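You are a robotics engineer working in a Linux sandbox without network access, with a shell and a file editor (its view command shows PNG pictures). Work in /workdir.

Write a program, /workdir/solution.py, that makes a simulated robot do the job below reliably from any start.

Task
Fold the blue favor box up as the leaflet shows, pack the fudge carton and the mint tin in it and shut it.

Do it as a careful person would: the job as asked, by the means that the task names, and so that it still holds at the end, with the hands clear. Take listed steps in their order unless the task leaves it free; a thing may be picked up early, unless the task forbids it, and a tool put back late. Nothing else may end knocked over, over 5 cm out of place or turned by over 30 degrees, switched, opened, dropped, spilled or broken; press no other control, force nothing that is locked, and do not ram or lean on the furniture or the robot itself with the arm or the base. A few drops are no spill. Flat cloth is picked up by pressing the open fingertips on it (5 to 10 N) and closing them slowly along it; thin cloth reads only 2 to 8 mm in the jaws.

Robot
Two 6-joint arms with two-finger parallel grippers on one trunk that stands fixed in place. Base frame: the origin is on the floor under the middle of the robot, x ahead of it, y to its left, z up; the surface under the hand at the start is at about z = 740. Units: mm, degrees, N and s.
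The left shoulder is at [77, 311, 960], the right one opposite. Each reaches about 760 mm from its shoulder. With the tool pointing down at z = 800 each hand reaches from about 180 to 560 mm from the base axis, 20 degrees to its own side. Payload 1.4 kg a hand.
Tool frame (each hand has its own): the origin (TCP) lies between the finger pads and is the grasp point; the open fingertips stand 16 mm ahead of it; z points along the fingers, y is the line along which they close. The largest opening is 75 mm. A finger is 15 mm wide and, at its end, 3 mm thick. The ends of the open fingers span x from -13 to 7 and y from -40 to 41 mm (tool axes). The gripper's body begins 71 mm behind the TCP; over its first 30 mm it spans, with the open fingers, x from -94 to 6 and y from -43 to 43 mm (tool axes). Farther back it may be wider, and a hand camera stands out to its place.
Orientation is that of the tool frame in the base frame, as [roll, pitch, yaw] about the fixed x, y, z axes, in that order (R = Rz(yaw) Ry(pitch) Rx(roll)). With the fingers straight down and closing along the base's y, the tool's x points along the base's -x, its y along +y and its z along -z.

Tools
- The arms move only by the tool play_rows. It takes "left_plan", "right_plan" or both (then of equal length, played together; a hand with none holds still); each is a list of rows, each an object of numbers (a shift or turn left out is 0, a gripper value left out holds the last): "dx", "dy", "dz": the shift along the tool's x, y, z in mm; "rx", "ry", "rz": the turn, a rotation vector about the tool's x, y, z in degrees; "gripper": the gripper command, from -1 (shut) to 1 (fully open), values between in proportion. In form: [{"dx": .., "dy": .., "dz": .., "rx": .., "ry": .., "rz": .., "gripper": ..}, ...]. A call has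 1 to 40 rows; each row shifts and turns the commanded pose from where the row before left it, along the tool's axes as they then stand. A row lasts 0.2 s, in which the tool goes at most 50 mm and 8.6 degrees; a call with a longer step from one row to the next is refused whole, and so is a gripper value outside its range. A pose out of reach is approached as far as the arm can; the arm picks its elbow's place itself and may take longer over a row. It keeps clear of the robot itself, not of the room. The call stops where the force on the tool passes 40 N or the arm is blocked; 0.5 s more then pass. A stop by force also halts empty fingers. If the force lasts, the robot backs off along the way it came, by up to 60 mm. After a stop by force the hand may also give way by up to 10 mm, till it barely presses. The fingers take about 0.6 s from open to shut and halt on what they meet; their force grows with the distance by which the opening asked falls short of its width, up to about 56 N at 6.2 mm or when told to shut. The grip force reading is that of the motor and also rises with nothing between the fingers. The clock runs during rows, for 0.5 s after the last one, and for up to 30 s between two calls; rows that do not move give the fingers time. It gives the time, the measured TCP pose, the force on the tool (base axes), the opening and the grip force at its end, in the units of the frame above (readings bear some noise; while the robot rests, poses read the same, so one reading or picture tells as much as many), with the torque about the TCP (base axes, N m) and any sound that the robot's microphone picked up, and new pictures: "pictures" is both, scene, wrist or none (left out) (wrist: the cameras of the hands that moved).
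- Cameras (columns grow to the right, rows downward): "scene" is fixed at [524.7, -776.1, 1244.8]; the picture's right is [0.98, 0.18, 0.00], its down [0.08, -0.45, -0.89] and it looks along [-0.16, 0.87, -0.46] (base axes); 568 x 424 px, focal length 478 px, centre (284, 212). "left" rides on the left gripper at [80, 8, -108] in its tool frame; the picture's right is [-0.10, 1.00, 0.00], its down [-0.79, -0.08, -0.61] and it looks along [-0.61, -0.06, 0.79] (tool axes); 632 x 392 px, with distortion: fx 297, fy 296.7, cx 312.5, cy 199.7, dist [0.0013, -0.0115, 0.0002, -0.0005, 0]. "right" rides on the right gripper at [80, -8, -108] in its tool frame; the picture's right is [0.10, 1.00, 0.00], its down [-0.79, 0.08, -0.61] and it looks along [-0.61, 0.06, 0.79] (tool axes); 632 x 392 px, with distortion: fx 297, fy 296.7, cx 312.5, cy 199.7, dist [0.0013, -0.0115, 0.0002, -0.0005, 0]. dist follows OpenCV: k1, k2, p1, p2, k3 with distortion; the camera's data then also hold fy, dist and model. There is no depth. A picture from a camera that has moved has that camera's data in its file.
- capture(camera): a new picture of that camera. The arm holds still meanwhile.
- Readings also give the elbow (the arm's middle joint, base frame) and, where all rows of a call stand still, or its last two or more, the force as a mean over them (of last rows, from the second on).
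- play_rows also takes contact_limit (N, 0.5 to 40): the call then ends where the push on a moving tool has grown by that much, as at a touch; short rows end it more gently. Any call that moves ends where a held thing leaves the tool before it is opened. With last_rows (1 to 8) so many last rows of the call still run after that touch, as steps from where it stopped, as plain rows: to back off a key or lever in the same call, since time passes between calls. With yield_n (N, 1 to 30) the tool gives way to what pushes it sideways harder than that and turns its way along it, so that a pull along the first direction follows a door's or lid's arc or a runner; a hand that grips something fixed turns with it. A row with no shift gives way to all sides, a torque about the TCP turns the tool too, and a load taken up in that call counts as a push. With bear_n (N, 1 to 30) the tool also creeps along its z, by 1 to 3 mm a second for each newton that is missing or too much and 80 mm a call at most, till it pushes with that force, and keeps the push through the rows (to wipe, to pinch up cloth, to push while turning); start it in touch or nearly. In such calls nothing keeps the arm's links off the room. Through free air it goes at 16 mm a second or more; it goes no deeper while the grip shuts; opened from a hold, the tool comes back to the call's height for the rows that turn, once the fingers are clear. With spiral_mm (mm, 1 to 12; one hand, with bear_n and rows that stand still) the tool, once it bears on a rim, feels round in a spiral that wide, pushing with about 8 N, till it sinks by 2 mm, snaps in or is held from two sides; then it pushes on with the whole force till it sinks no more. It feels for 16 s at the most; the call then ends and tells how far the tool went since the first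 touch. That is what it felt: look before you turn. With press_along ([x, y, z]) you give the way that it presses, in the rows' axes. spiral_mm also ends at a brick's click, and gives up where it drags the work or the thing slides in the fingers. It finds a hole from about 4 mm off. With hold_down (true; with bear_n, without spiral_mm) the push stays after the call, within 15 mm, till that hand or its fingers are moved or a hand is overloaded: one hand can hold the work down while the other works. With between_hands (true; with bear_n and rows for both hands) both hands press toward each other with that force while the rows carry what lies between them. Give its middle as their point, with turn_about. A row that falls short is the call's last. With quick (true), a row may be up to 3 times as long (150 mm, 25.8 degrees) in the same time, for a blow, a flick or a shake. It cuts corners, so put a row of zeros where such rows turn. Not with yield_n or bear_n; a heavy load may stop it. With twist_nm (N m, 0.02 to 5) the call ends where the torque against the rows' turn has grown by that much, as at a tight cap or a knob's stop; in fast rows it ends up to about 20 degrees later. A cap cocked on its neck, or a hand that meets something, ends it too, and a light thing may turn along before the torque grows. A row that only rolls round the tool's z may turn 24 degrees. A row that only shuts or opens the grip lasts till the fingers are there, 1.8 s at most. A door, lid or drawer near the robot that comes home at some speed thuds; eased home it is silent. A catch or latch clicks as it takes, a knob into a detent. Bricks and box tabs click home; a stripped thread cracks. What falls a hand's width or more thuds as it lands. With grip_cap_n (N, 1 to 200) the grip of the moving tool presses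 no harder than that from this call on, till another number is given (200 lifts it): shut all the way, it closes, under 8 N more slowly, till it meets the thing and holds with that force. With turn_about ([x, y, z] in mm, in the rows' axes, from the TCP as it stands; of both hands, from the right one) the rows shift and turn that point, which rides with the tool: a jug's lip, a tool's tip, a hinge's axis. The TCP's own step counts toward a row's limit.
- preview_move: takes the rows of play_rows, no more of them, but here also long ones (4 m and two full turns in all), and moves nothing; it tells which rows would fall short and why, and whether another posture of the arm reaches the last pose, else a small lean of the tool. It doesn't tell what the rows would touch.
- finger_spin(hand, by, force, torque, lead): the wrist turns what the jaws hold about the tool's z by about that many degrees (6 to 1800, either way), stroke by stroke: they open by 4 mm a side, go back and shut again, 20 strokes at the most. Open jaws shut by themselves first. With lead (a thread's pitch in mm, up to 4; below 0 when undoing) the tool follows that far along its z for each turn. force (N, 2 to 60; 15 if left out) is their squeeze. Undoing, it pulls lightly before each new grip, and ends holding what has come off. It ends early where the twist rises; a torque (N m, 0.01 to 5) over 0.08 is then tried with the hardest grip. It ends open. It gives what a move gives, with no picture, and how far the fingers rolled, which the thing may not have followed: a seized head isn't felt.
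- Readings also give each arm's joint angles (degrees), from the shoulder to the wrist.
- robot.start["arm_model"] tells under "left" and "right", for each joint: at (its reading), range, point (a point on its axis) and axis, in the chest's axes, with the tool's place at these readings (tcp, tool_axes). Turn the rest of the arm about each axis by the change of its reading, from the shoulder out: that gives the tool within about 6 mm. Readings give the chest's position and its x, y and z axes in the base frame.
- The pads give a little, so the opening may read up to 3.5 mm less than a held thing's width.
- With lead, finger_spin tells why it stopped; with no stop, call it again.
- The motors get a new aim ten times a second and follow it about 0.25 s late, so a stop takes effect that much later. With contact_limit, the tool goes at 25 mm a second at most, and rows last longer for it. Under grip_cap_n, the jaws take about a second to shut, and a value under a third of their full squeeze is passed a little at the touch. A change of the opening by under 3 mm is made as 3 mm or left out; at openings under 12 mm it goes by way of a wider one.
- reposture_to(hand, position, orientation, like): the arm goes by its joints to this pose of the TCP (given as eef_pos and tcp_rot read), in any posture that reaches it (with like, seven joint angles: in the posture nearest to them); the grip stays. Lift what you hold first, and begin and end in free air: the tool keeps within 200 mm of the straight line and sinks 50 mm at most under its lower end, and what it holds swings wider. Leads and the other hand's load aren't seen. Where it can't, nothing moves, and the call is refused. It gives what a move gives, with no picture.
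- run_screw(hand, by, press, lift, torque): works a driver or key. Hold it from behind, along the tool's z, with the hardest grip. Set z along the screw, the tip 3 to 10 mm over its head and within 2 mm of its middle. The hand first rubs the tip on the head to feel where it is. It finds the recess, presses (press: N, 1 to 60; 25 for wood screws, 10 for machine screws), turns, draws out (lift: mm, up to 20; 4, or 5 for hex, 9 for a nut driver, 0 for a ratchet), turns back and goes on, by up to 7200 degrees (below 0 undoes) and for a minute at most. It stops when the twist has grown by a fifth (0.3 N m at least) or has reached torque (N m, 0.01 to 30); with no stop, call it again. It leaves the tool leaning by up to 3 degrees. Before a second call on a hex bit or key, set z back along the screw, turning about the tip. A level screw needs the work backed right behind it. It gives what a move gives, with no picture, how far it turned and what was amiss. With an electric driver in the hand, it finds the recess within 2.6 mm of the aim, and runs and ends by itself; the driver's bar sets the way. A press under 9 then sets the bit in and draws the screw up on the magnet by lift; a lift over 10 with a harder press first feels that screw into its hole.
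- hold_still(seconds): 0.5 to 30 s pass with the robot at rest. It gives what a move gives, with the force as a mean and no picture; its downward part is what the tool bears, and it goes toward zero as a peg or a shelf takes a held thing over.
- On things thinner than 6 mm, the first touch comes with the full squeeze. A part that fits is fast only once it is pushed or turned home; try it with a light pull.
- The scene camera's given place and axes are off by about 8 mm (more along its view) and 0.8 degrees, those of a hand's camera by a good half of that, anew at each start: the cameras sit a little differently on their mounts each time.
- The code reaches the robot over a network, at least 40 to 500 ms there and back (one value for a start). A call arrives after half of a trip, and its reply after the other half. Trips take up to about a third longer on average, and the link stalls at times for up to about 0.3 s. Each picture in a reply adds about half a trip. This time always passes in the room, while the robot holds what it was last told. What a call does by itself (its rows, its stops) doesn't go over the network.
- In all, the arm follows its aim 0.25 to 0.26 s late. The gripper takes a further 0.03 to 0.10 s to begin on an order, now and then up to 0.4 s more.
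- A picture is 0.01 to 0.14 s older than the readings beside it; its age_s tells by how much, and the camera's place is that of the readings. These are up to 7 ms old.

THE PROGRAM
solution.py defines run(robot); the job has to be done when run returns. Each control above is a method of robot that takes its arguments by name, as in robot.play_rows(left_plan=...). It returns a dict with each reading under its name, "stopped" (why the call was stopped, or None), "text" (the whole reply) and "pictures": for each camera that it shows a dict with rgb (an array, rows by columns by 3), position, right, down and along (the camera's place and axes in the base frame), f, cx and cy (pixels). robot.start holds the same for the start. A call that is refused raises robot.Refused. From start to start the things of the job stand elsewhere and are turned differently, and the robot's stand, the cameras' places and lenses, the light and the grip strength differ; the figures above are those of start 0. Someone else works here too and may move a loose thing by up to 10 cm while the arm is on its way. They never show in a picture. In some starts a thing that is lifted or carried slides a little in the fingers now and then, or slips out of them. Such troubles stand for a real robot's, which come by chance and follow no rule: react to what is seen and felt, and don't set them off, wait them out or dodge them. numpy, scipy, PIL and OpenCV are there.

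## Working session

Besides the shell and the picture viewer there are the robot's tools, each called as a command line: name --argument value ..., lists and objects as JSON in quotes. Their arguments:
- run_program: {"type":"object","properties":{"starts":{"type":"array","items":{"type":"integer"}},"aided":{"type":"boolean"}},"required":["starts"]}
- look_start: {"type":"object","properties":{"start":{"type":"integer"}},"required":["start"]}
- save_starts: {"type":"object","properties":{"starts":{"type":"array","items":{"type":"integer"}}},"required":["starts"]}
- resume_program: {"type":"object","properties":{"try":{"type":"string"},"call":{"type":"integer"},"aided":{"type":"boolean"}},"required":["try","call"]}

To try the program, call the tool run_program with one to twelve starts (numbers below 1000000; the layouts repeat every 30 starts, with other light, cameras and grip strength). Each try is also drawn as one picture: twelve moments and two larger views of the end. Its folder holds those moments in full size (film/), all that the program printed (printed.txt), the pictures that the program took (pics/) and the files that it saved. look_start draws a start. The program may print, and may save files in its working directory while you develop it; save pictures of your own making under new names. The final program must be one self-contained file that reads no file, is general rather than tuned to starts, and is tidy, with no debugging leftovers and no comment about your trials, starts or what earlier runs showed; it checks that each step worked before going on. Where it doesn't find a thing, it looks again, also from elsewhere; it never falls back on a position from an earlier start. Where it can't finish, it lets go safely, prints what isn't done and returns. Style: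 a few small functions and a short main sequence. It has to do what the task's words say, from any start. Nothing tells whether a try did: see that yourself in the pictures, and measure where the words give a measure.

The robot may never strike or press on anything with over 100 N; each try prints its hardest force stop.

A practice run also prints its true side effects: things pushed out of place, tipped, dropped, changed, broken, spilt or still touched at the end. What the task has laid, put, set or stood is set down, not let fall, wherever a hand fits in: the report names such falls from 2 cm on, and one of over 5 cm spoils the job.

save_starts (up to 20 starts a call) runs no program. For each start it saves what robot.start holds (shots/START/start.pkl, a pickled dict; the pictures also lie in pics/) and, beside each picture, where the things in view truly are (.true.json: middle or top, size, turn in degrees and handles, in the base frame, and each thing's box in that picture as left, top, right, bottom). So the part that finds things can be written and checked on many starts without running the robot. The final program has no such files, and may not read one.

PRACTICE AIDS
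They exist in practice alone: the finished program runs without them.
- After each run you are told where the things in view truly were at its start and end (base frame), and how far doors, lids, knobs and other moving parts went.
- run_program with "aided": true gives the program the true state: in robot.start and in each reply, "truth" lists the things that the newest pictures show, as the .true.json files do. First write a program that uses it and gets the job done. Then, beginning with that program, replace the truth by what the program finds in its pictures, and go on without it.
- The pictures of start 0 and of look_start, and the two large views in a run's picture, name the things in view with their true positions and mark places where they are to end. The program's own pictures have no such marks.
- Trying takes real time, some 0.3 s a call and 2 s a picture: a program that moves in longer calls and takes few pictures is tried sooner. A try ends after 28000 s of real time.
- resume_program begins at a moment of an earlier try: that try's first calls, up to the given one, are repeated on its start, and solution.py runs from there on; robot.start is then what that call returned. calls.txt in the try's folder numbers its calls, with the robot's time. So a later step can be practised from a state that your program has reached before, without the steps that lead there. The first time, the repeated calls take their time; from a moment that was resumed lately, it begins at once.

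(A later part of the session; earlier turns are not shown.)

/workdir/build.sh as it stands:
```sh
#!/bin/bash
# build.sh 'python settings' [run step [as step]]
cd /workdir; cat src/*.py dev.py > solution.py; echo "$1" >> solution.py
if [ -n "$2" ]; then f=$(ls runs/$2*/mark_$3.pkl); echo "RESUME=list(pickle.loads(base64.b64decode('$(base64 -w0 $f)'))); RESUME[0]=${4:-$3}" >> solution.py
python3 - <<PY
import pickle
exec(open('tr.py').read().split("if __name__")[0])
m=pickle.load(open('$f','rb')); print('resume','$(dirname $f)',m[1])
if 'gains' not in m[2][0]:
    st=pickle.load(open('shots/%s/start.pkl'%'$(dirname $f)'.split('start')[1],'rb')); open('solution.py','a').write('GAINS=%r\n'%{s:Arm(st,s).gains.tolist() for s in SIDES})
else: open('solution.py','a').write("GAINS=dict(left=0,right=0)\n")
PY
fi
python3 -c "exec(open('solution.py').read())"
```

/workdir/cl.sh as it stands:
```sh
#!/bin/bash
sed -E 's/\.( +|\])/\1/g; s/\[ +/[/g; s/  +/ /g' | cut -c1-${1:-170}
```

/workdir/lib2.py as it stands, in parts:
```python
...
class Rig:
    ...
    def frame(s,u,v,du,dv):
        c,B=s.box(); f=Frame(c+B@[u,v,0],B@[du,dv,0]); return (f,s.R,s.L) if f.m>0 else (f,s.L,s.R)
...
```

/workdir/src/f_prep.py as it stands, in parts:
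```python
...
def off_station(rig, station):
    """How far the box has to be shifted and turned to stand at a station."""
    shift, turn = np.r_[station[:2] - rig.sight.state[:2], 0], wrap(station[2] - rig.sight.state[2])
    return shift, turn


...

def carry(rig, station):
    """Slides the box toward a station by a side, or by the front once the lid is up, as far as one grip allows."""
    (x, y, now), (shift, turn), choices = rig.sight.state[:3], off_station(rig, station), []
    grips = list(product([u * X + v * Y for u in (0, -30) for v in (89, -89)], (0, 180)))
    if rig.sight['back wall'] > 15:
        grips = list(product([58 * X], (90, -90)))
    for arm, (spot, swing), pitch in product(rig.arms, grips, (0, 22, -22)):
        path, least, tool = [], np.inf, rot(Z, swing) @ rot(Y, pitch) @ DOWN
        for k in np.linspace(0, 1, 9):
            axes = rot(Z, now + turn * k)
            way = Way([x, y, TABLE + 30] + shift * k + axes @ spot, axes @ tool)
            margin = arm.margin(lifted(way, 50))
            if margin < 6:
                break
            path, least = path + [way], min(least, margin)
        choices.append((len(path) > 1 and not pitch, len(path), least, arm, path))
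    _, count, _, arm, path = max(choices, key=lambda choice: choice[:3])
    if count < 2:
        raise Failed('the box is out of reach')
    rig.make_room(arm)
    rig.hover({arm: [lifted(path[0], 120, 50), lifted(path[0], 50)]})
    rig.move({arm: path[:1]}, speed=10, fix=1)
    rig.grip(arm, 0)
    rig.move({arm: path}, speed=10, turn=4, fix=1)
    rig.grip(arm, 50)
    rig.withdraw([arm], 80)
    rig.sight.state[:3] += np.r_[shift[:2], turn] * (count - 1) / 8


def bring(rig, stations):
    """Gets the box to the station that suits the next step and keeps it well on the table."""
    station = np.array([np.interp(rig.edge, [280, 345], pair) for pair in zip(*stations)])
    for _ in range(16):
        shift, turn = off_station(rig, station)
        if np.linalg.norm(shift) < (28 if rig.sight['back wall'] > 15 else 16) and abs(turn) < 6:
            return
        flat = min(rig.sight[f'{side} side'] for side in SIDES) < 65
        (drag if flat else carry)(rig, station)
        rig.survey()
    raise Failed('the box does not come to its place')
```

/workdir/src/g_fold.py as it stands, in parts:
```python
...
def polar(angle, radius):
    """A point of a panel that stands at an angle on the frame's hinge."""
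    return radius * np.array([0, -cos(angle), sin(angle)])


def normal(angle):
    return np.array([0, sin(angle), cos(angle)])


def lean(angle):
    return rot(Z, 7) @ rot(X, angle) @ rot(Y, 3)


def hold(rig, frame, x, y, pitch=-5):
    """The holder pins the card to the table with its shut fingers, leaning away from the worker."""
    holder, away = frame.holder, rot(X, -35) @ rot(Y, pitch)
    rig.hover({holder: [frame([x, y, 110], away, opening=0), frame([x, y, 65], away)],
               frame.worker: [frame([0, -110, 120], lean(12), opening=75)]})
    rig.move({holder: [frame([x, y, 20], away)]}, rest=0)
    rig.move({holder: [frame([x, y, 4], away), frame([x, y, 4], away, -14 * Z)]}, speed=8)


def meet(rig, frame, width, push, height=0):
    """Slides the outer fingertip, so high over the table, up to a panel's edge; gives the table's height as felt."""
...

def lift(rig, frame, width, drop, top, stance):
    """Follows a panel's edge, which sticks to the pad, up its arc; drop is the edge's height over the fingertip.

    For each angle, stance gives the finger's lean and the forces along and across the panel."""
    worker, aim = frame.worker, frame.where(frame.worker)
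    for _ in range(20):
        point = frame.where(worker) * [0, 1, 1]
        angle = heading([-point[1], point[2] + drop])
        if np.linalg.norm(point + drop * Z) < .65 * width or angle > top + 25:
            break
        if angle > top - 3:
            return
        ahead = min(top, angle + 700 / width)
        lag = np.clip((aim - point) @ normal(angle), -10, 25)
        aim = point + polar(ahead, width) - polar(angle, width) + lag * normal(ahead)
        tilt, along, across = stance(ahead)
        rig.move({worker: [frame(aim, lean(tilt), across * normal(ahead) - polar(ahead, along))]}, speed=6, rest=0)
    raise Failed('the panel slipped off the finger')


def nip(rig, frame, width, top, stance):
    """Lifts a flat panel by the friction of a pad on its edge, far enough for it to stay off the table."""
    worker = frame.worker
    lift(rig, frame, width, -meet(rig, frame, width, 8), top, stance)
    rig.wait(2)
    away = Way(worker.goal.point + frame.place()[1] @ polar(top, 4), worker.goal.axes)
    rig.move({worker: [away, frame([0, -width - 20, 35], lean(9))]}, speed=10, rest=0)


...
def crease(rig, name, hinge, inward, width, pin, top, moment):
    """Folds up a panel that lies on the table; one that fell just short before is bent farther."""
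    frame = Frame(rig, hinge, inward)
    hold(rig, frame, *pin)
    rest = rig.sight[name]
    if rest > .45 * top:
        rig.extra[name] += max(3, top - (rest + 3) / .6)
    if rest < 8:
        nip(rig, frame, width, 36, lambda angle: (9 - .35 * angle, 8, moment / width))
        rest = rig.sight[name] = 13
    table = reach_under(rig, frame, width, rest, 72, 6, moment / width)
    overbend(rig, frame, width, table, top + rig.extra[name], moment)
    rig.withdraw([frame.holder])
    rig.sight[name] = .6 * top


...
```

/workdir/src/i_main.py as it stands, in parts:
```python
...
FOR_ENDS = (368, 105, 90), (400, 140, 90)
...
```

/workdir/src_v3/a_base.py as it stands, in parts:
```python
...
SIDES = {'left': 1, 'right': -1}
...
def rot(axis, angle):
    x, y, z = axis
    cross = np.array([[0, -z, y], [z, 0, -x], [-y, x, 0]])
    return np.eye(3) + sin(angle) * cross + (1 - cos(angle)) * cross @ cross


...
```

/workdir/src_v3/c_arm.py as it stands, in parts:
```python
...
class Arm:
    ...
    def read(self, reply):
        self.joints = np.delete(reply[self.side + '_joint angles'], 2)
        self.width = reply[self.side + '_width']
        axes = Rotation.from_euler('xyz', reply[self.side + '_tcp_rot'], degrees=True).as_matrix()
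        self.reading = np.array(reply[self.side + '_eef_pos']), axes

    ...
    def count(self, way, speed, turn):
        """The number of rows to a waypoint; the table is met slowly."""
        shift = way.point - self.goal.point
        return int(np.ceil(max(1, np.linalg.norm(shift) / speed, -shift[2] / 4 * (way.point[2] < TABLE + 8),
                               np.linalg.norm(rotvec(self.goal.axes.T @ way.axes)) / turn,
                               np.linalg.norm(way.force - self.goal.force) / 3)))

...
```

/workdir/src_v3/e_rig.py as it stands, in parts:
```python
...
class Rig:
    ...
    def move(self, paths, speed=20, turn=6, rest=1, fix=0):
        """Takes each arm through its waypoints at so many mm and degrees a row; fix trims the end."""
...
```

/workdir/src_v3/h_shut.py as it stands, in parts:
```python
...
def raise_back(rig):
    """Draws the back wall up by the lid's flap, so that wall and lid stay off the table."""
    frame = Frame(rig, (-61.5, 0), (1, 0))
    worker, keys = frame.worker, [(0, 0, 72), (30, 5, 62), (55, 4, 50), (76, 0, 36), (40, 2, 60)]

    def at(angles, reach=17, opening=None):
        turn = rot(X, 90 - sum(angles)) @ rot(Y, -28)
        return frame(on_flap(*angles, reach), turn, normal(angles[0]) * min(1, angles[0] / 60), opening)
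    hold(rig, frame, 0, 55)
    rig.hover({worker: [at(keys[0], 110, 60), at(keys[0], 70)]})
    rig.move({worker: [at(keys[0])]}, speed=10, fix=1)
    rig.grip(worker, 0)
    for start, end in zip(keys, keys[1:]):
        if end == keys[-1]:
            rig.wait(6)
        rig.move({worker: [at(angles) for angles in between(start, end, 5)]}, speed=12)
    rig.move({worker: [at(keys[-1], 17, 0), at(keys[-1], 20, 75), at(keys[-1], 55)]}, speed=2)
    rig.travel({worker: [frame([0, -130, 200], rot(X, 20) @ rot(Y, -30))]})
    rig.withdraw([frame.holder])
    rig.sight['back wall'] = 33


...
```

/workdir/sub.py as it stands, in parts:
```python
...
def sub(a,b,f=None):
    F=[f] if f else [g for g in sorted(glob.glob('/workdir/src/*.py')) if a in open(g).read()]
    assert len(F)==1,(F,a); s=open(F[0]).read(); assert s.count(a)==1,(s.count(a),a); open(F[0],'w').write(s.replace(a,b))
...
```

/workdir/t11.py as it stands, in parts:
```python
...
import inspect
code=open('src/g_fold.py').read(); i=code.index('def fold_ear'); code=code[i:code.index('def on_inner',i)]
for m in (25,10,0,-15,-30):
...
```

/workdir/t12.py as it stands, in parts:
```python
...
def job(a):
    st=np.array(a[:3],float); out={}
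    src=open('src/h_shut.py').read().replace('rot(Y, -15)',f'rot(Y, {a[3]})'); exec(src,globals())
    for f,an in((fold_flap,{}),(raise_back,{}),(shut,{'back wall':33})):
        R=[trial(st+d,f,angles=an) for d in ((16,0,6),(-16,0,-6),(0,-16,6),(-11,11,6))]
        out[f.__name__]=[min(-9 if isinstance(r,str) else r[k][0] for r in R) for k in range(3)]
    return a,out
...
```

```bash
cd /workdir && sed -n 1,50p runs/146_start351/log.txt | ./cl.sh 120; ls runs/146_start351/film; for d in runs/1[23]*_start* runs/143*; do [ -f $d/log.txt ] && awk -v d=$d '/^== /{s=$2} s==5&&/ drag /{n++} END{if(n)print d,n}' $d/log.txt; done
```

```text
== 5 x call 109 t 0
{'k': 0.35, 'along': 8, 'c': 1, 'stride': 700, 'speed': 6}
 [-6 -44 8] 11 gap 2.8
 [-6 -42 17] 22 gap 3.3
 [-0 13 25] 5 gap 48.2
right side SLIP
 #125 trial lr ok 0.94 [453 2 360] err [-6 0 0] lbe=-13/-34 rs=4/5 2s
 rest 5
 TROUBLE #221 the box does not come to its place ['xstep:1523', 'bring:926']
{'k': 0.35, 'along': 8, 'c': 1, 'stride': 700, 'speed': 6}
 TROUBLE #325 the box does not come to its place ['xstep:1521', 'bring:926']
{'k': 0.35, 'along': 8, 'c': 1, 'stride': 700, 'speed': 6}
 TROUBLE #429 the box does not come to its place ['xstep:1521', 'bring:926']
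{'k': 0.35, 'along': 8, 'c': 1, 'stride': 700, 'speed': 6}
 TROUBLE #533 the box does not come to its place ['xstep:1521', 'bring:926']
{'k': 0.35, 'along': 8, 'c': 1, 'stride': 700, 'speed': 6}
 TROUBLE #637 the box does not come to its place ['xstep:1521', 'bring:926']
{'k': 0.35, 'along': 8, 'c': 1, 'stride': 700, 'speed': 6}
 TROUBLE #741 the box does not come to its place ['xstep:1521', 'bring:926']
{'k': 0.35, 'along': 8, 'c': 1, 'stride': 700, 'speed': 6}
 TROUBLE #845 the box does not come to its place ['xstep:1521', 'bring:926']
{'k': 0.35, 'along': 8, 'c': 1, 'stride': 700, 'speed': 6}
 TROUBLE #949 the box does not come to its place ['xstep:1521', 'bring:926']
{'k': 0.35, 'along': 8, 'c': 1, 'stride': 700, 'speed': 6}
 TROUBLE #1053 the box does not come to its place ['xstep:1521', 'bring:926']
 TROUBLE #1059 None gave up
END call 1065 t 2693.5 pics 300
00_0s.png
01_53s.png
02_142s.png
03_224s.png
04_442s.png
05_686s.png
06_942s.png
07_1164s.png
08_1599s.png
09_1972s.png
10_2556s.png
11_2694s.png
runs/143_start359 1
```

```bash
cd /workdir && ls runs/146_start351/pics | grep png | sed -n 30,60p | tr '\n' ' '; awk '/^== /{s=$2} s==5' runs/143_start359/log.txt | ./cl.sh 120 | head -8; python3 - <<'E'
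from PIL import Image
ims=[Image.open(f'/workdir/runs/146_start351/film/{n}').convert('RGB') for n in ('04_442s.png','05_686s.png','06_942s.png','07_1164s.png')]
w,h=ims[0].size; print(w,h)
M=Image.new('RGB',(2*w,2*h))
for i,im in enumerate(ims): M.paste(im,(i%2*w,i//2*h))
M.save('/tmp/m.png')
E
```

```text
1050_right.png 1054_left.png 1054_right.png 1056_left.png 1056_right.png 1060_left.png 1060_right.png 1062_left.png 1062_right.png 1066_left.png 1066_right.png 1068_left.png 1068_right.png 1072_left.png 1072_right.png 1074_left.png 1074_right.png 1078_left.png 1078_right.png 1080_left.png 1080_right.png 1085_left.png 1085_right.png 1087_left.png 1087_right.png 1091_left.png 1091_right.png 1093_left.png 1093_right.png 1097_left.png 1097_right.png == 5 fold the right side call 154 t 394
 #156 step lr ok 0.75 [452 1 6] err [1 -3 0] rs=-0/0 2s
 #158 drag lr ok 0.94 [453 1 6] err [2 -3 0] 1s
 #162 bring lr ok 0.94 [468 1 3] err [0 -2 -0] 1s
 #164 hold rl ok 0.89 [468 0 3] err [0 -3 -0] 1s
 167 meet:4 l[1 -60 32] d[1 7 2] w56 F[-1 -0 2] ls=87 lfe=-13 lbe=-13 BOX[17 2 0 -3]
 #168 meet l ok 0.84 [470 2 3] err [2 -1 -0] 1s
 169 meet:5 l[-2 -67 -2] d[-2 -1 -2] w56 F[1 1 10] 
640 400
```

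View /tmp/m.png

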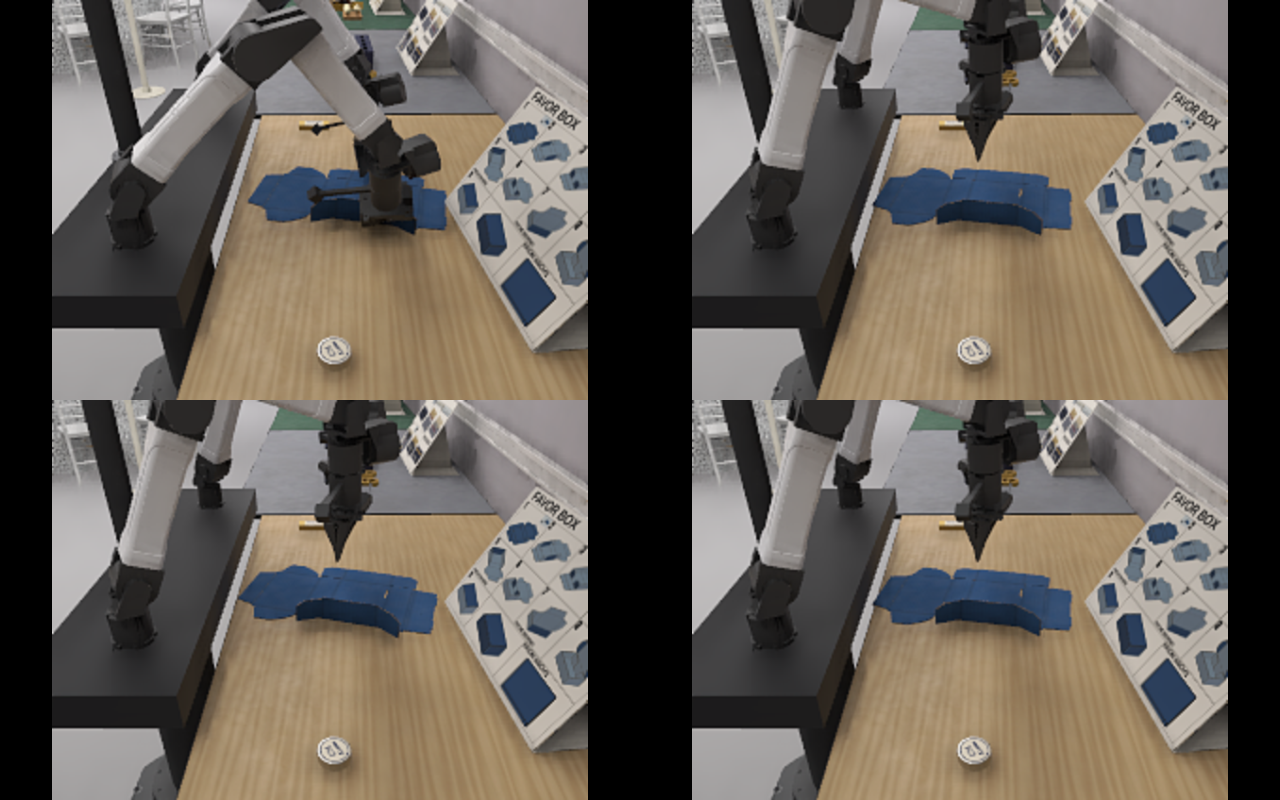

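```bash
cd /workdir && cat sub.py && python3 - <<'E'
import re
def edit(f,old,new):
    s=open(f).read(); assert s.count(old)==1,(f,old); open(f,'w').write(s.replace(old,new))
edit('src/f_prep.py','''def carry(rig, station):
    """Slides the box toward a station by a side, or by the front once the lid is up, as far as one grip allows."""
    (x, y, now), (shift, turn), choices = rig.sight.state[:3], off_station(rig, station), []
    grips = list(product([u * X + v * Y for u in (0, -30) for v in (89, -89)], (0, 180)))
    if rig.sight['back wall'] > 15:
        grips = list(product([58 * X], (90, -90)))
    for arm, (spot, swing), pitch in product(rig.arms, grips, (0, 22, -22)):
''','''def handholds(rig):
    """Where on the box, and how turned, a hand may grip: a side that stands, or the front once the lid is up."""
    if rig.sight['back wall'] > 15:
        return list(product([58 * X], (90, -90)))
    standing = [sign for side, sign in SIDES.items() if rig.sight[f'{side} side'] > 65]
    return list(product([u * X - 89 * sign * Y for u in (0, -30) for sign in standing], (0, 180)))


def carry(rig, station):
    """Slides the box toward a station by one of its walls, as far as one grip allows."""
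    (x, y, now), (shift, turn), choices = rig.sight.state[:3], off_station(rig, station), []
    for arm, (spot, swing), pitch in product(rig.arms, handholds(rig), (0, 22, -22)):
''')
edit('src/f_prep.py','''        flat = min(rig.sight[f'{side} side'] for side in SIDES) < 65
        (drag if flat else carry)(rig, station)
''','''        (carry if handholds(rig) else drag)(rig, station)
''')
edit('src/g_fold.py','def lift(rig, frame, width, drop, top, stance):','def lift(rig, frame, width, drop, top, stance, stride=12, speed=6):')
edit('src/g_fold.py','ahead = min(top, angle + 700 / width)','ahead = min(top, angle + np.degrees(stride / width))')
edit('src/g_fold.py','''        rig.move({worker: [frame(aim, lean(tilt), across * normal(ahead) - polar(ahead, along))]}, speed=6, rest=0)''','''        rig.move({worker: [frame(aim, lean(tilt), across * normal(ahead) - polar(ahead, along))]}, speed, rest=0)''')
edit('src/g_fold.py','''    lift(rig, frame, width, -meet(rig, frame, width, 8), top, stance)''','''    lift(rig, frame, width, -meet(rig, frame, width, 8), top, stance, stride=17, speed=12)''')
edit('src/h_shut.py','hold(rig, frame, 0, 55)','hold(rig, frame, 0, 64)')
E
./build.sh "VERB=2; STOP=5; TRIES=2; WATCH=('lift',)
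_s=STEPS[4][1]; ONCE=[1]
def xs(rig):
    if ONCE: ONCE.pop(); rig.survey(); carry(rig,np.array([420,70,25.]))
    return _s(rig)
STEPS[4]=('x',xs)" 143_start351 5
```

```text
import glob
def sub(a,b,f=None):
    F=[f] if f else [g for g in sorted(glob.glob('/workdir/src/*.py')) if a in open(g).read()]
    assert len(F)==1,(F,a); s=open(F[0]).read(); assert s.count(a)==1,(s.count(a),a); open(F[0],'w').write(s.replace(a,b))
def between(a,b,new):
    F=[g for g in sorted(glob.glob('/workdir/src/*.py')) if a in open(g).read()]; assert len(F)==1,(F,a)
    s=open(F[0]).read(); i=s.index(a); j=s.index(b,i+1) if b else len(s); open(F[0],'w').write(s[:i]+new+s[j:])
resume runs/143_start351 109
```

resume_program --try "runs/143_start351" --call 109 --aided true

```text
start 351: the program ran to its end; ended at 393 s after 88 calls; force stops 0; side effects: none; picture: runs/149_start351/film.png
truly, at the start (base frame, mm): blue favor box middle [372.0, -105.0, 741.0], turned 16.0 degrees; fudge carton middle [462.0, 191.0, 749.0], turned 29.0 degrees; blue favor box inside top [372.0, -104.0, 743.0], turned 16.0 degrees; mint tin middle [380.0, -440.0, 749.0], turned -63.0 degrees; blue favor box lid flap middle [304.0, 132.0, 741.0], turned to 0.0 degrees (shut 90.0, open 0.0); blue favor box left front ear middle [289.0, -220.0, 741.0], turned to -0.0 degrees (shut 90.0, open 0.0); blue favor box right lid wing middle [422.0, 88.0, 741.0], turned to 0.0 degrees (shut 90.0, open 0.0); blue favor box inner wall middle [412.0, -244.0, 741.0], turned to -0.0 degrees (shut 90.0, open 0.0); blue favor box lid middle [326.0, 58.0, 741.0], turned to -0.0 degrees (shut 90.0, open 0.0); blue favor box wall top middle [404.0, -217.0, 741.0], turned to -0.0 degrees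 (shut 90.0, open 0.0)
truly, at the end (base frame, mm): blue favor box middle [458.0, -4.0, 741.0], turned 90.0 degrees; fudge carton middle [334.0, 412.0, 749.0], turned 1.0 degrees; blue favor box inside top [457.0, -4.0, 743.0], turned 90.0 degrees; mint tin middle [380.0, -440.0, 749.0], turned -63.0 degrees; blue favor box left side middle [458.0, -91.0, 767.0], turned to 89.9 degrees (shut 90.0, open 0.0); blue favor box left back ear middle [376.0, -106.0, 767.0], turned to -33.4 degrees (shut 90.0, open 0.0); blue favor box right side middle [459.0, 83.0, 767.0], turned to 89.0 degrees (shut 90.0, open 0.0); blue favor box left front ear middle [540.0, -107.0, 767.0], turned to -32.8 degrees (shut 90.0, open 0.0); blue favor box right back ear middle [374.0, 93.0, 767.0], turned to -19.6 degrees (shut 90.0, open 0.0); blue favor box right front ear middle [545.0, 92.0, 767.0], turned to -19.6 degrees (shut 90.0, open 0.0); blue favor box back wall middle [371.0, -3.0, 742.0], turned to 0.0 degrees (shut 90.0, open 0.0); blue favor box front wall middle [546.0, -5.0, 742.0], turned to 0.0 degrees (shut 90.0, open 0.0); blue favor box wall top middle [574.0, -5.0, 742.0], turned to 0.2 degrees (shut 90.0, open 0.0); blue favor box left lid wing middle [285.0, -103.0, 742.0], turned to 0.2 degrees (shut 90.0, open 0.0); blue favor box lid middle [289.0, -3.0, 742.0], turned to -0.1 degrees (shut 90.0, open 0.0); blue favor box inner wall middle [603.0, -5.0, 742.0], turned to 0.1 degrees (shut 90.0, open 0.0)
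truly, parts that move: blue favor box lid flap turns from 90 (shut) to 0 (open) degrees: 0 at the start, 0 to 0 on the way, 0 at the end; blue favor box left front ear turns from 90 (shut) to 0 (open) degrees: -0 at the start, -32.9 to -0 on the way, -32.8 at the end; blue favor box right lid wing turns from 90 (shut) to 0 (open) degrees: 0 at the start, 0 to 0.2 on the way, 0.2 at the end; blue favor box inner wall turns from 90 (shut) to 0 (open) degrees: -0 at the start, -0 to 0.1 on the way, 0.1 at the end; blue favor box lid turns from 90 (shut) to 0 (open) degrees: -0 at the start, -0.1 to 0.2 on the way, -0.1 at the end; blue favor box wall top turns from 90 (shut) to 0 (open) degrees: -0 at the start, -0 to 0.2 on the way, 0.2 at the end; blue favor box right back ear turns from 90 (shut) to 0 (open) degrees: 0.2 at the start, -41.8 to 0.6 on the way, -19.6 at the end; blue favor box back wall turns from 90 (shut) to 0 (open) degrees: 0 at the start, -0.2 to 0.2 on the way, 0 at the end
Trouble while trying to x: the panel slipped off the finger
Not done: x; fold the left front ear; fold the right front ear; fold the front wall, wall top, inner wall; fold the left back ear; fold the right back ear; fold the left lid wing; fold the right lid wing; fold the lid flap; fold the back wall; pack the fudge carton; pack the mint tin; fold the back wall, lid, lid flap
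```

```bash
cd /workdir && cat runs/149_start351/log.txt | ./cl.sh 140; ./build.sh "VERB=2; STOP=14; TRIES=3; WATCH=('lift','hold')" 143_start351 11
```

```text
== 5 x call 109 t 0
 #111 xs lr ok 0.87 [453 2 360] err [-6 0 0] lbe=-14/-34 1s
 #114 carry r ok 0.81 [453 3 360] err [-6 1 0] lbe=-15/-34 0s
 #123 step lr ok 0.89 [422 70 385] err [-6 2 -0] lbe=-18/-34 rs=1/0 2s
 #126 carry r ok 0.81 [422 69 385] err [-6 1 -0] lbe=-20/-34 0s
 #135 bring lr ok 0.94 [453 -1 360] err [-6 2 -0] 1s
 #137 hold rl ok 0.91 [452 -1 360] err [-7 2 -0] 1s
 #141 meet l ok 0.85 [453 -1 360] err [-6 2 -0] 0s
 144 lift:16 l[-7 -43 14] d[-7 0 -1] w57 F[-10 -13 1] ls=90 lfe=-33 lbe=-33 rs=18 
 145 lift:16 l[-7 -40 20] d[-7 -4 -6] w57 F[-10 -14 -0] rs=26 BOX[0 1 0 0]
 146 lift:16 l[2 14 28] d[2 47 -2] w56 F[-9 -4 1] rs=6 
 TROUBLE #146 the panel slipped off the finger ['xs:1504', 'step:1340', 'fold_side:1050', 'crease:1041', 'nip:997', 'lift:991']
 #154 step lr ok 0.94 [453 -3 360] err [-5 1 -0] rs=6/6 1s
 #156 hold rl ok 0.91 [452 -2 360] err [-6 2 -0] 1s
 #160 meet l ok 0.80 [452 -2 360] err [-6 2 -0] 0s
 163 lift:16 l[-5 -41 15] d[-5 2 1] w57 F[-9 -13 1] rs=26 BOX[-1 0 0 0]
 164 lift:16 l[-4 -38 21] d[-4 -2 -3] w57 F[-11 -15 3] rs=34 
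 165 lift:16 l[-5 -34 26] d[-5 -0 -1] w57 F[-9 -14 2] rs=42 
 #169 meet l ok 0.77 [452 -3 359] err [-6 1 -1] 0s
 172 lift:16 l[-5 -36 15] d[-5 4 5] w57 F[-10 -10 2] 
 173 lift:16 l[-5 -33 20] d[-5 -0 1] w56 F[-11 -9 0] rs=48 
 174 lift:16 l[-5 -23 27] d[-5 0 0] w56 F[-11 -8 -0] rs=62 
 175 lift:16 l[-4 -15 33] d[-4 -0 2] w56 F[-10 -8 -0] rs=74 
 TROUBLE #191 None gave up
END call 197 t 393.2 pics 11
resume runs/143_start351 355
```

```bash
cd /workdir && python3 - <<'E'
exec(open('sub.py').read())
sub("nip(rig, frame, width, 36, lambda angle: (9 - .35 * angle, 8, moment / width))","nip(rig, frame, width, 36, lambda angle: (9 - .35 * angle, 12, moment / width))")
E
./build.sh "VERB=2; STOP=14; TRIES=3; WATCH=('lift','hold')" 143_start351 11
```

```text
resume runs/143_start351 355
```

resume_program --try "runs/143_start351" --call 355 --aided true

```text
start 351: the program ran to its end; ended at 1134 s after 164 calls; force stops 0; side effects: none; picture: runs/150_start351/film.png
truly, at the start (base frame, mm): blue favor box middle [372.0, -105.0, 741.0], turned 16.0 degrees; fudge carton middle [462.0, 191.0, 749.0], turned 29.0 degrees; blue favor box inside top [372.0, -104.0, 743.0], turned 16.0 degrees; mint tin middle [380.0, -440.0, 749.0], turned -63.0 degrees; blue favor box lid flap middle [304.0, 132.0, 741.0], turned to 0.0 degrees (shut 90.0, open 0.0); blue favor box left front ear middle [289.0, -220.0, 741.0], turned to -0.0 degrees (shut 90.0, open 0.0); blue favor box right lid wing middle [422.0, 88.0, 741.0], turned to 0.0 degrees (shut 90.0, open 0.0); blue favor box inner wall middle [412.0, -244.0, 741.0], turned to -0.0 degrees (shut 90.0, open 0.0); blue favor box lid middle [326.0, 58.0, 741.0], turned to -0.0 degrees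 (shut 90.0, open 0.0); blue favor box wall top middle [404.0, -217.0, 741.0], turned to -0.0 degrees (shut 90.0, open 0.0)
truly, at the end (base frame, mm): blue favor box middle [358.0, 50.0, 742.0], turned -168.0 degrees; fudge carton middle [334.0, 412.0, 749.0], turned 1.0 degrees; blue favor box inside top [358.0, 49.0, 743.0], turned -168.0 degrees; mint tin middle [380.0, -440.0, 749.0], turned -63.0 degrees; blue favor box lid flap middle [402.0, -157.0, 834.0], turned to 56.1 degrees (shut 90.0, open 0.0); blue favor box wall top middle [346.0, 108.0, 792.0], turned to 95.0 degrees (shut 90.0, open 0.0); blue favor box left side middle [442.0, 68.0, 767.0], turned to 91.2 degrees (shut 90.0, open 0.0); blue favor box left back ear middle [427.0, 4.0, 766.0], turned to 87.4 degrees (shut 90.0, open 0.0); blue favor box inner wall middle [346.0, 104.0, 767.0], turned to 84.2 degrees (shut 90.0, open 0.0); blue favor box right back ear middle [314.0, -20.0, 767.0], turned to 88.1 degrees (shut 90.0, open 0.0); blue favor box left lid wing middle [469.0, -82.0, 806.0], turned to 93.4 degrees (shut 90.0, open 0.0); blue favor box back wall middle [376.0, -32.0, 753.0], turned to 26.0 degrees (shut 90.0, open 0.0); blue favor box right lid wing middle [310.0, -116.0, 806.0], turned to 92.0 degrees (shut 90.0, open 0.0); blue favor box right side middle [273.0, 32.0, 767.0], turned to 90.1 degrees (shut 90.0, open 0.0); blue favor box lid middle [391.0, -105.0, 788.0], turned to -0.2 degrees (shut 90.0, open 0.0); leaflet middle [746.0, -211.0, 873.0], turned -84.0 degrees
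truly, parts that move: blue favor box lid flap turns from 90 (shut) to 0 (open) degrees: 0 at the start, 0 to 97 on the way, 56.1 at the end; blue favor box left front ear turns from 90 (shut) to 0 (open) degrees: -0 at the start, -32.9 to 150.5 on the way, 89.6 at the end; blue favor box right lid wing turns from 90 (shut) to 0 (open) degrees: 0 at the start, 0 to 155.1 on the way, 92 at the end; blue favor box inner wall turns from 90 (shut) to 0 (open) degrees: -0 at the start, -1.6 to 112.1 on the way, 84.2 at the end; blue favor box lid turns from 90 (shut) to 0 (open) degrees: -0 at the start, -0.2 to 11.9 on the way, -0.2 at the end; blue favor box wall top turns from 90 (shut) to 0 (open) degrees: -0 at the start, -0 to 98.7 on the way, 95 at the end; blue favor box right back ear turns from 90 (shut) to 0 (open) degrees: 0.2 at the start, -33.6 to 149.1 on the way, 88.1 at the end; blue favor box back wall turns from 90 (shut) to 0 (open) degrees: 0 at the start, -3.1 to 60.7 on the way, 26 at the end
```

```bash
cd /workdir && grep -v "^  #" runs/150_start351/log.txt | grep -v "hold:[35]" | ./cl.sh 140
```

```text
== 11 fold the left lid wing call 355 t 0
 385 hold:6 l[5 96 1] d[-3 4 -3] w0 F[1 2 18] BOX[-0 -1 0 0]
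 390 lift:16 r[-0 -38 9] d[-0 -0 -7] w57 F[-6 -16 1] llw=12 BOX[0 1 0 0]
 391 lift:16 r[-1 -33 23] d[-1 -5 -7] w57 F[-4 -16 3] llw=33 
 398 lift:16 r[-4 -38 10] d[-4 -2 -1] w56 F[-4 -9 1] llw=27 
 399 lift:16 r[-4 -35 17] d[-4 -5 -4] w56 F[0 -6 -4] llw=37 
 400 lift:16 r[-3 -27 26] d[-3 -6 -3] w56 F[-1 -4 -4] llw=54 
 401 lift:16 r[-4 -17 33] d[-4 -7 -1] w56 F[-5 -6 0] llw=70 
 402 lift:16 r[-3 -15 34] d[-3 -7 -2] w56 F[-5 -6 -0] llw=72 
== 12 fold the right lid wing call 411 t 898
 417 hold:6 r[5 94 1] d[-3 2 -3] w0 F[1 2 18] 
 422 lift:16 l[-3 -37 11] d[-3 0 -6] w57 F[-5 -16 -1] rlw=14 BOX[-0 1 0 0]
 423 lift:16 l[-3 -31 24] d[-3 -4 -4] w57 F[-5 -16 4] rlw=35 
 430 lift:16 l[-3 -37 10] d[-3 -1 -0] w56 F[-5 -10 1] rlw=30 
 431 lift:16 l[-3 -33 17] d[-3 -5 -3] w56 F[-1 -6 -3] rlw=40 
 432 lift:16 l[-3 -24 26] d[-3 -4 -2] w56 F[-1 -4 -4] rlw=58 
 433 lift:16 l[-3 -16 32] d[-3 -6 -0] w56 F[-5 -7 -0] rlw=72 
== 13 fold the lid flap call 442 t 962
 472 hold:6 l[-32 77 -2] d[-4 5 -6] w0 F[-1 3 19] 
 479 lift:16 r[0 -38 7] d[0 6 -9] w57 F[0 -11 -4] lf=9 BOX[-1 1 0 0]
 480 lift:16 r[5 -31 20] d[5 -4 -9] w57 F[1 -12 -2] lf=27 BOX[-4 3 0 2]
 489 lift:16 r[-1 -37 9] d[-1 -1 -2] w56 F[5 -6 -2] 
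 490 lift:16 r[-2 -34 16] d[-2 -5 -4] w56 F[1 -6 -3] lf=36 
 491 lift:16 r[-1 -25 26] d[-1 -5 -2] w56 F[1 -4 -4] lf=56 
 492 lift:16 r[-1 -12 33] d[-1 -3 -0] w56 F[1 -3 -3] lf=75 
== 14 fold the back wall call 498 t 1080
 504 hold:6 l[-2 60 9] d[-2 -4 5] w0 F[-1 -2 21] wt=94 iw=85 
END call 519 t 1134.1 pics 27
```

```bash
cd /workdir && python3 - <<'E'
exec(open('sub.py').read())
sub("def hold(rig, frame, x, y, pitch=-5):","def hold(rig, frame, x, y, pitch=-5, tilt=35):")
sub("holder, away = frame.holder, rot(X, -35) @ rot(Y, pitch)","holder, away = frame.holder, rot(X, -tilt) @ rot(Y, pitch)")
sub("hold(rig, frame, 0, 64)","hold(rig, frame, 0, 54, tilt=29)")
E
./build.sh "VERB=2; STOP=14; TRIES=2; WATCH=('raise_back','hold')" 150_start351 14
```

```text
resume runs/150_start351 498
```

resume_program --try "runs/150_start351" --call 498 --aided true

```text
start 351: the program ran to its end; ended at 1133 s after 21 calls; force stops 0; side effects: none; picture: runs/151_start351/film.png
truly, at the start (base frame, mm): blue favor box middle [372.0, -105.0, 741.0], turned 16.0 degrees; fudge carton middle [462.0, 191.0, 749.0], turned 29.0 degrees; blue favor box inside top [372.0, -104.0, 743.0], turned 16.0 degrees; mint tin middle [380.0, -440.0, 749.0], turned -63.0 degrees; blue favor box lid flap middle [304.0, 132.0, 741.0], turned to 0.0 degrees (shut 90.0, open 0.0); blue favor box left front ear middle [289.0, -220.0, 741.0], turned to -0.0 degrees (shut 90.0, open 0.0); blue favor box right lid wing middle [422.0, 88.0, 741.0], turned to 0.0 degrees (shut 90.0, open 0.0); blue favor box inner wall middle [412.0, -244.0, 741.0], turned to -0.0 degrees (shut 90.0, open 0.0); blue favor box lid middle [326.0, 58.0, 741.0], turned to -0.0 degrees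 (shut 90.0, open 0.0); blue favor box wall top middle [404.0, -217.0, 741.0], turned to -0.0 degrees (shut 90.0, open 0.0)
truly, at the end (base frame, mm): blue favor box middle [361.0, 37.0, 741.0], turned -169.0 degrees; fudge carton middle [334.0, 412.0, 749.0], turned 1.0 degrees; blue favor box inside top [361.0, 36.0, 743.0], turned -169.0 degrees; mint tin middle [380.0, -440.0, 749.0], turned -63.0 degrees; blue favor box lid flap middle [398.0, -157.0, 853.0], turned to 56.2 degrees (shut 90.0, open 0.0); blue favor box wall top middle [350.0, 95.0, 793.0], turned to 81.2 degrees (shut 90.0, open 0.0); blue favor box inner wall middle [350.0, 91.0, 768.0], turned to 97.9 degrees (shut 90.0, open 0.0); blue favor box left side middle [445.0, 54.0, 767.0], turned to 91.2 degrees (shut 90.0, open 0.0); blue favor box front wall middle [349.0, 98.0, 767.0], turned to 89.5 degrees (shut 90.0, open 0.0); blue favor box left back ear middle [428.0, -10.0, 766.0], turned to 87.5 degrees (shut 90.0, open 0.0); blue favor box left lid wing middle [467.0, -88.0, 818.0], turned to 93.4 degrees (shut 90.0, open 0.0); blue favor box lid middle [389.0, -111.0, 801.0], turned to 0.5 degrees (shut 90.0, open 0.0); blue favor box right lid wing middle [308.0, -119.0, 818.0], turned to 92.0 degrees (shut 90.0, open 0.0); blue favor box right back ear middle [315.0, -31.0, 767.0], turned to 88.4 degrees (shut 90.0, open 0.0); blue favor box back wall middle [376.0, -44.0, 756.0], turned to 33.1 degrees (shut 90.0, open 0.0); blue favor box right side middle [276.0, 21.0, 767.0], turned to 90.1 degrees (shut 90.0, open 0.0)
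truly, parts that move: blue favor box lid flap turns from 90 (shut) to 0 (open) degrees: 0 at the start, 0 to 97 on the way, 56.2 at the end; blue favor box left front ear turns from 90 (shut) to 0 (open) degrees: -0 at the start, -0 to -0 on the way, -0 at the end; blue favor box right lid wing turns from 90 (shut) to 0 (open) degrees: 0 at the start, 0 to 155.1 on the way, 92 at the end; blue favor box inner wall turns from 90 (shut) to 0 (open) degrees: -0 at the start, -0 to 98 on the way, 97.9 at the end; blue favor box lid turns from 90 (shut) to 0 (open) degrees: -0 at the start, -0 to 11.3 on the way, 0.5 at the end; blue favor box wall top turns from 90 (shut) to 0 (open) degrees: -0 at the start, -0 to 81.2 on the way, 81.2 at the end; blue favor box front wall turns from 90 (shut) to 0 (open) degrees: 89.5 at the start, 89.5 to 89.5 on the way, 89.5 at the end; blue favor box right front ear turns from 90 (shut) to 0 (open) degrees: 89.6 at the start, 89.6 to 89.6 on the way, 89.6 at the end
```

```bash
cd /workdir && cat runs/151_start351/log.txt | ./cl.sh 200
```

```text
== 14 fold the back wall call 498 t 0
 #500 step lr ok 0.85 [356 39 461] err [-5 1 -0] wt=76/81 iw=85/98 bw=-0/-0 3s
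 501 hold:3 l[-4 57 61] d[-4 3 -4] w0 F[-0 -1 2] r[2 -110 119] d[2 0 -1] w75 F[-7 -2 -0] fw=90 wt=81 iw=98 lf=56 ls=91 lfe=90 lbe=87 llw=93 rs=90 rfe=90 rbe=88 rlw=92 
 #502 hold lr ok 0.91 [355 39 461] err [-6 1 -0] wt=76/81 iw=85/98 1s
 503 hold:5 l[-6 58 18] d[-6 4 -2] w0 F[0 0 3] 
 504 hold:6 l[-4 58 -0] d[-4 4 -4] w0 F[1 -0 18] BOX[0 0 -1 0]
 505 raise_back:9 r[-4 -187 63] d[-4 -1 -5] w60 F[-1 -1 2] 
 #506 raise_back r ok 0.84 [354 39 461] err [-7 1 -0] wt=76/81 iw=85/98 0s
 508 raise_back:10 r[-1 -169 17] d[-1 1 -0] w60 F[1 -1 -5] 
 510 raise_back:15 r[-1 -134 108] d[-1 0 -1] w2 F[2 -2 -5] bw=26 lid=11 lf=59 
 511 raise_back:15 r[-2 -82 154] d[-2 -0 -2] w2 F[-3 -6 -3] bw=50 lf=47 
 512 raise_back:15 r[-1 -34 174] d[-1 -1 -2] w2 F[-4 -5 -3] bw=69 lid=10 lf=34 lbe=89 
 514 raise_back:15 r[-1 -118 128] d[-1 2 1] w2 F[4 3 -1] bw=41 lid=3 lf=58 
 515 raise_back:16 r[-0 -110 165] d[-0 2 1] w75 F[1 -1 -3] bw=33 lid=1 lf=56 
 516 raise_back:17 r[2 -134 202] d[2 -4 2] w75 F[4 1 1] 
 517 raise_back:18 l[1 74 114] d[5 -4 4] w0 F[-1 -0 -3] BOX[-0 -1 0 0]
 #519 step lr ok 0.87 [355 40 461] err [-6 3 -0] wt=74/81 iw=85/98 bw=33/33 2s
END call 519 t 1132.6 pics 4
```

```bash
cd /workdir && ./build.sh "VERB=2; WATCH=('lift','meet','hold','raise_back')"
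```

```text
(no output)
```

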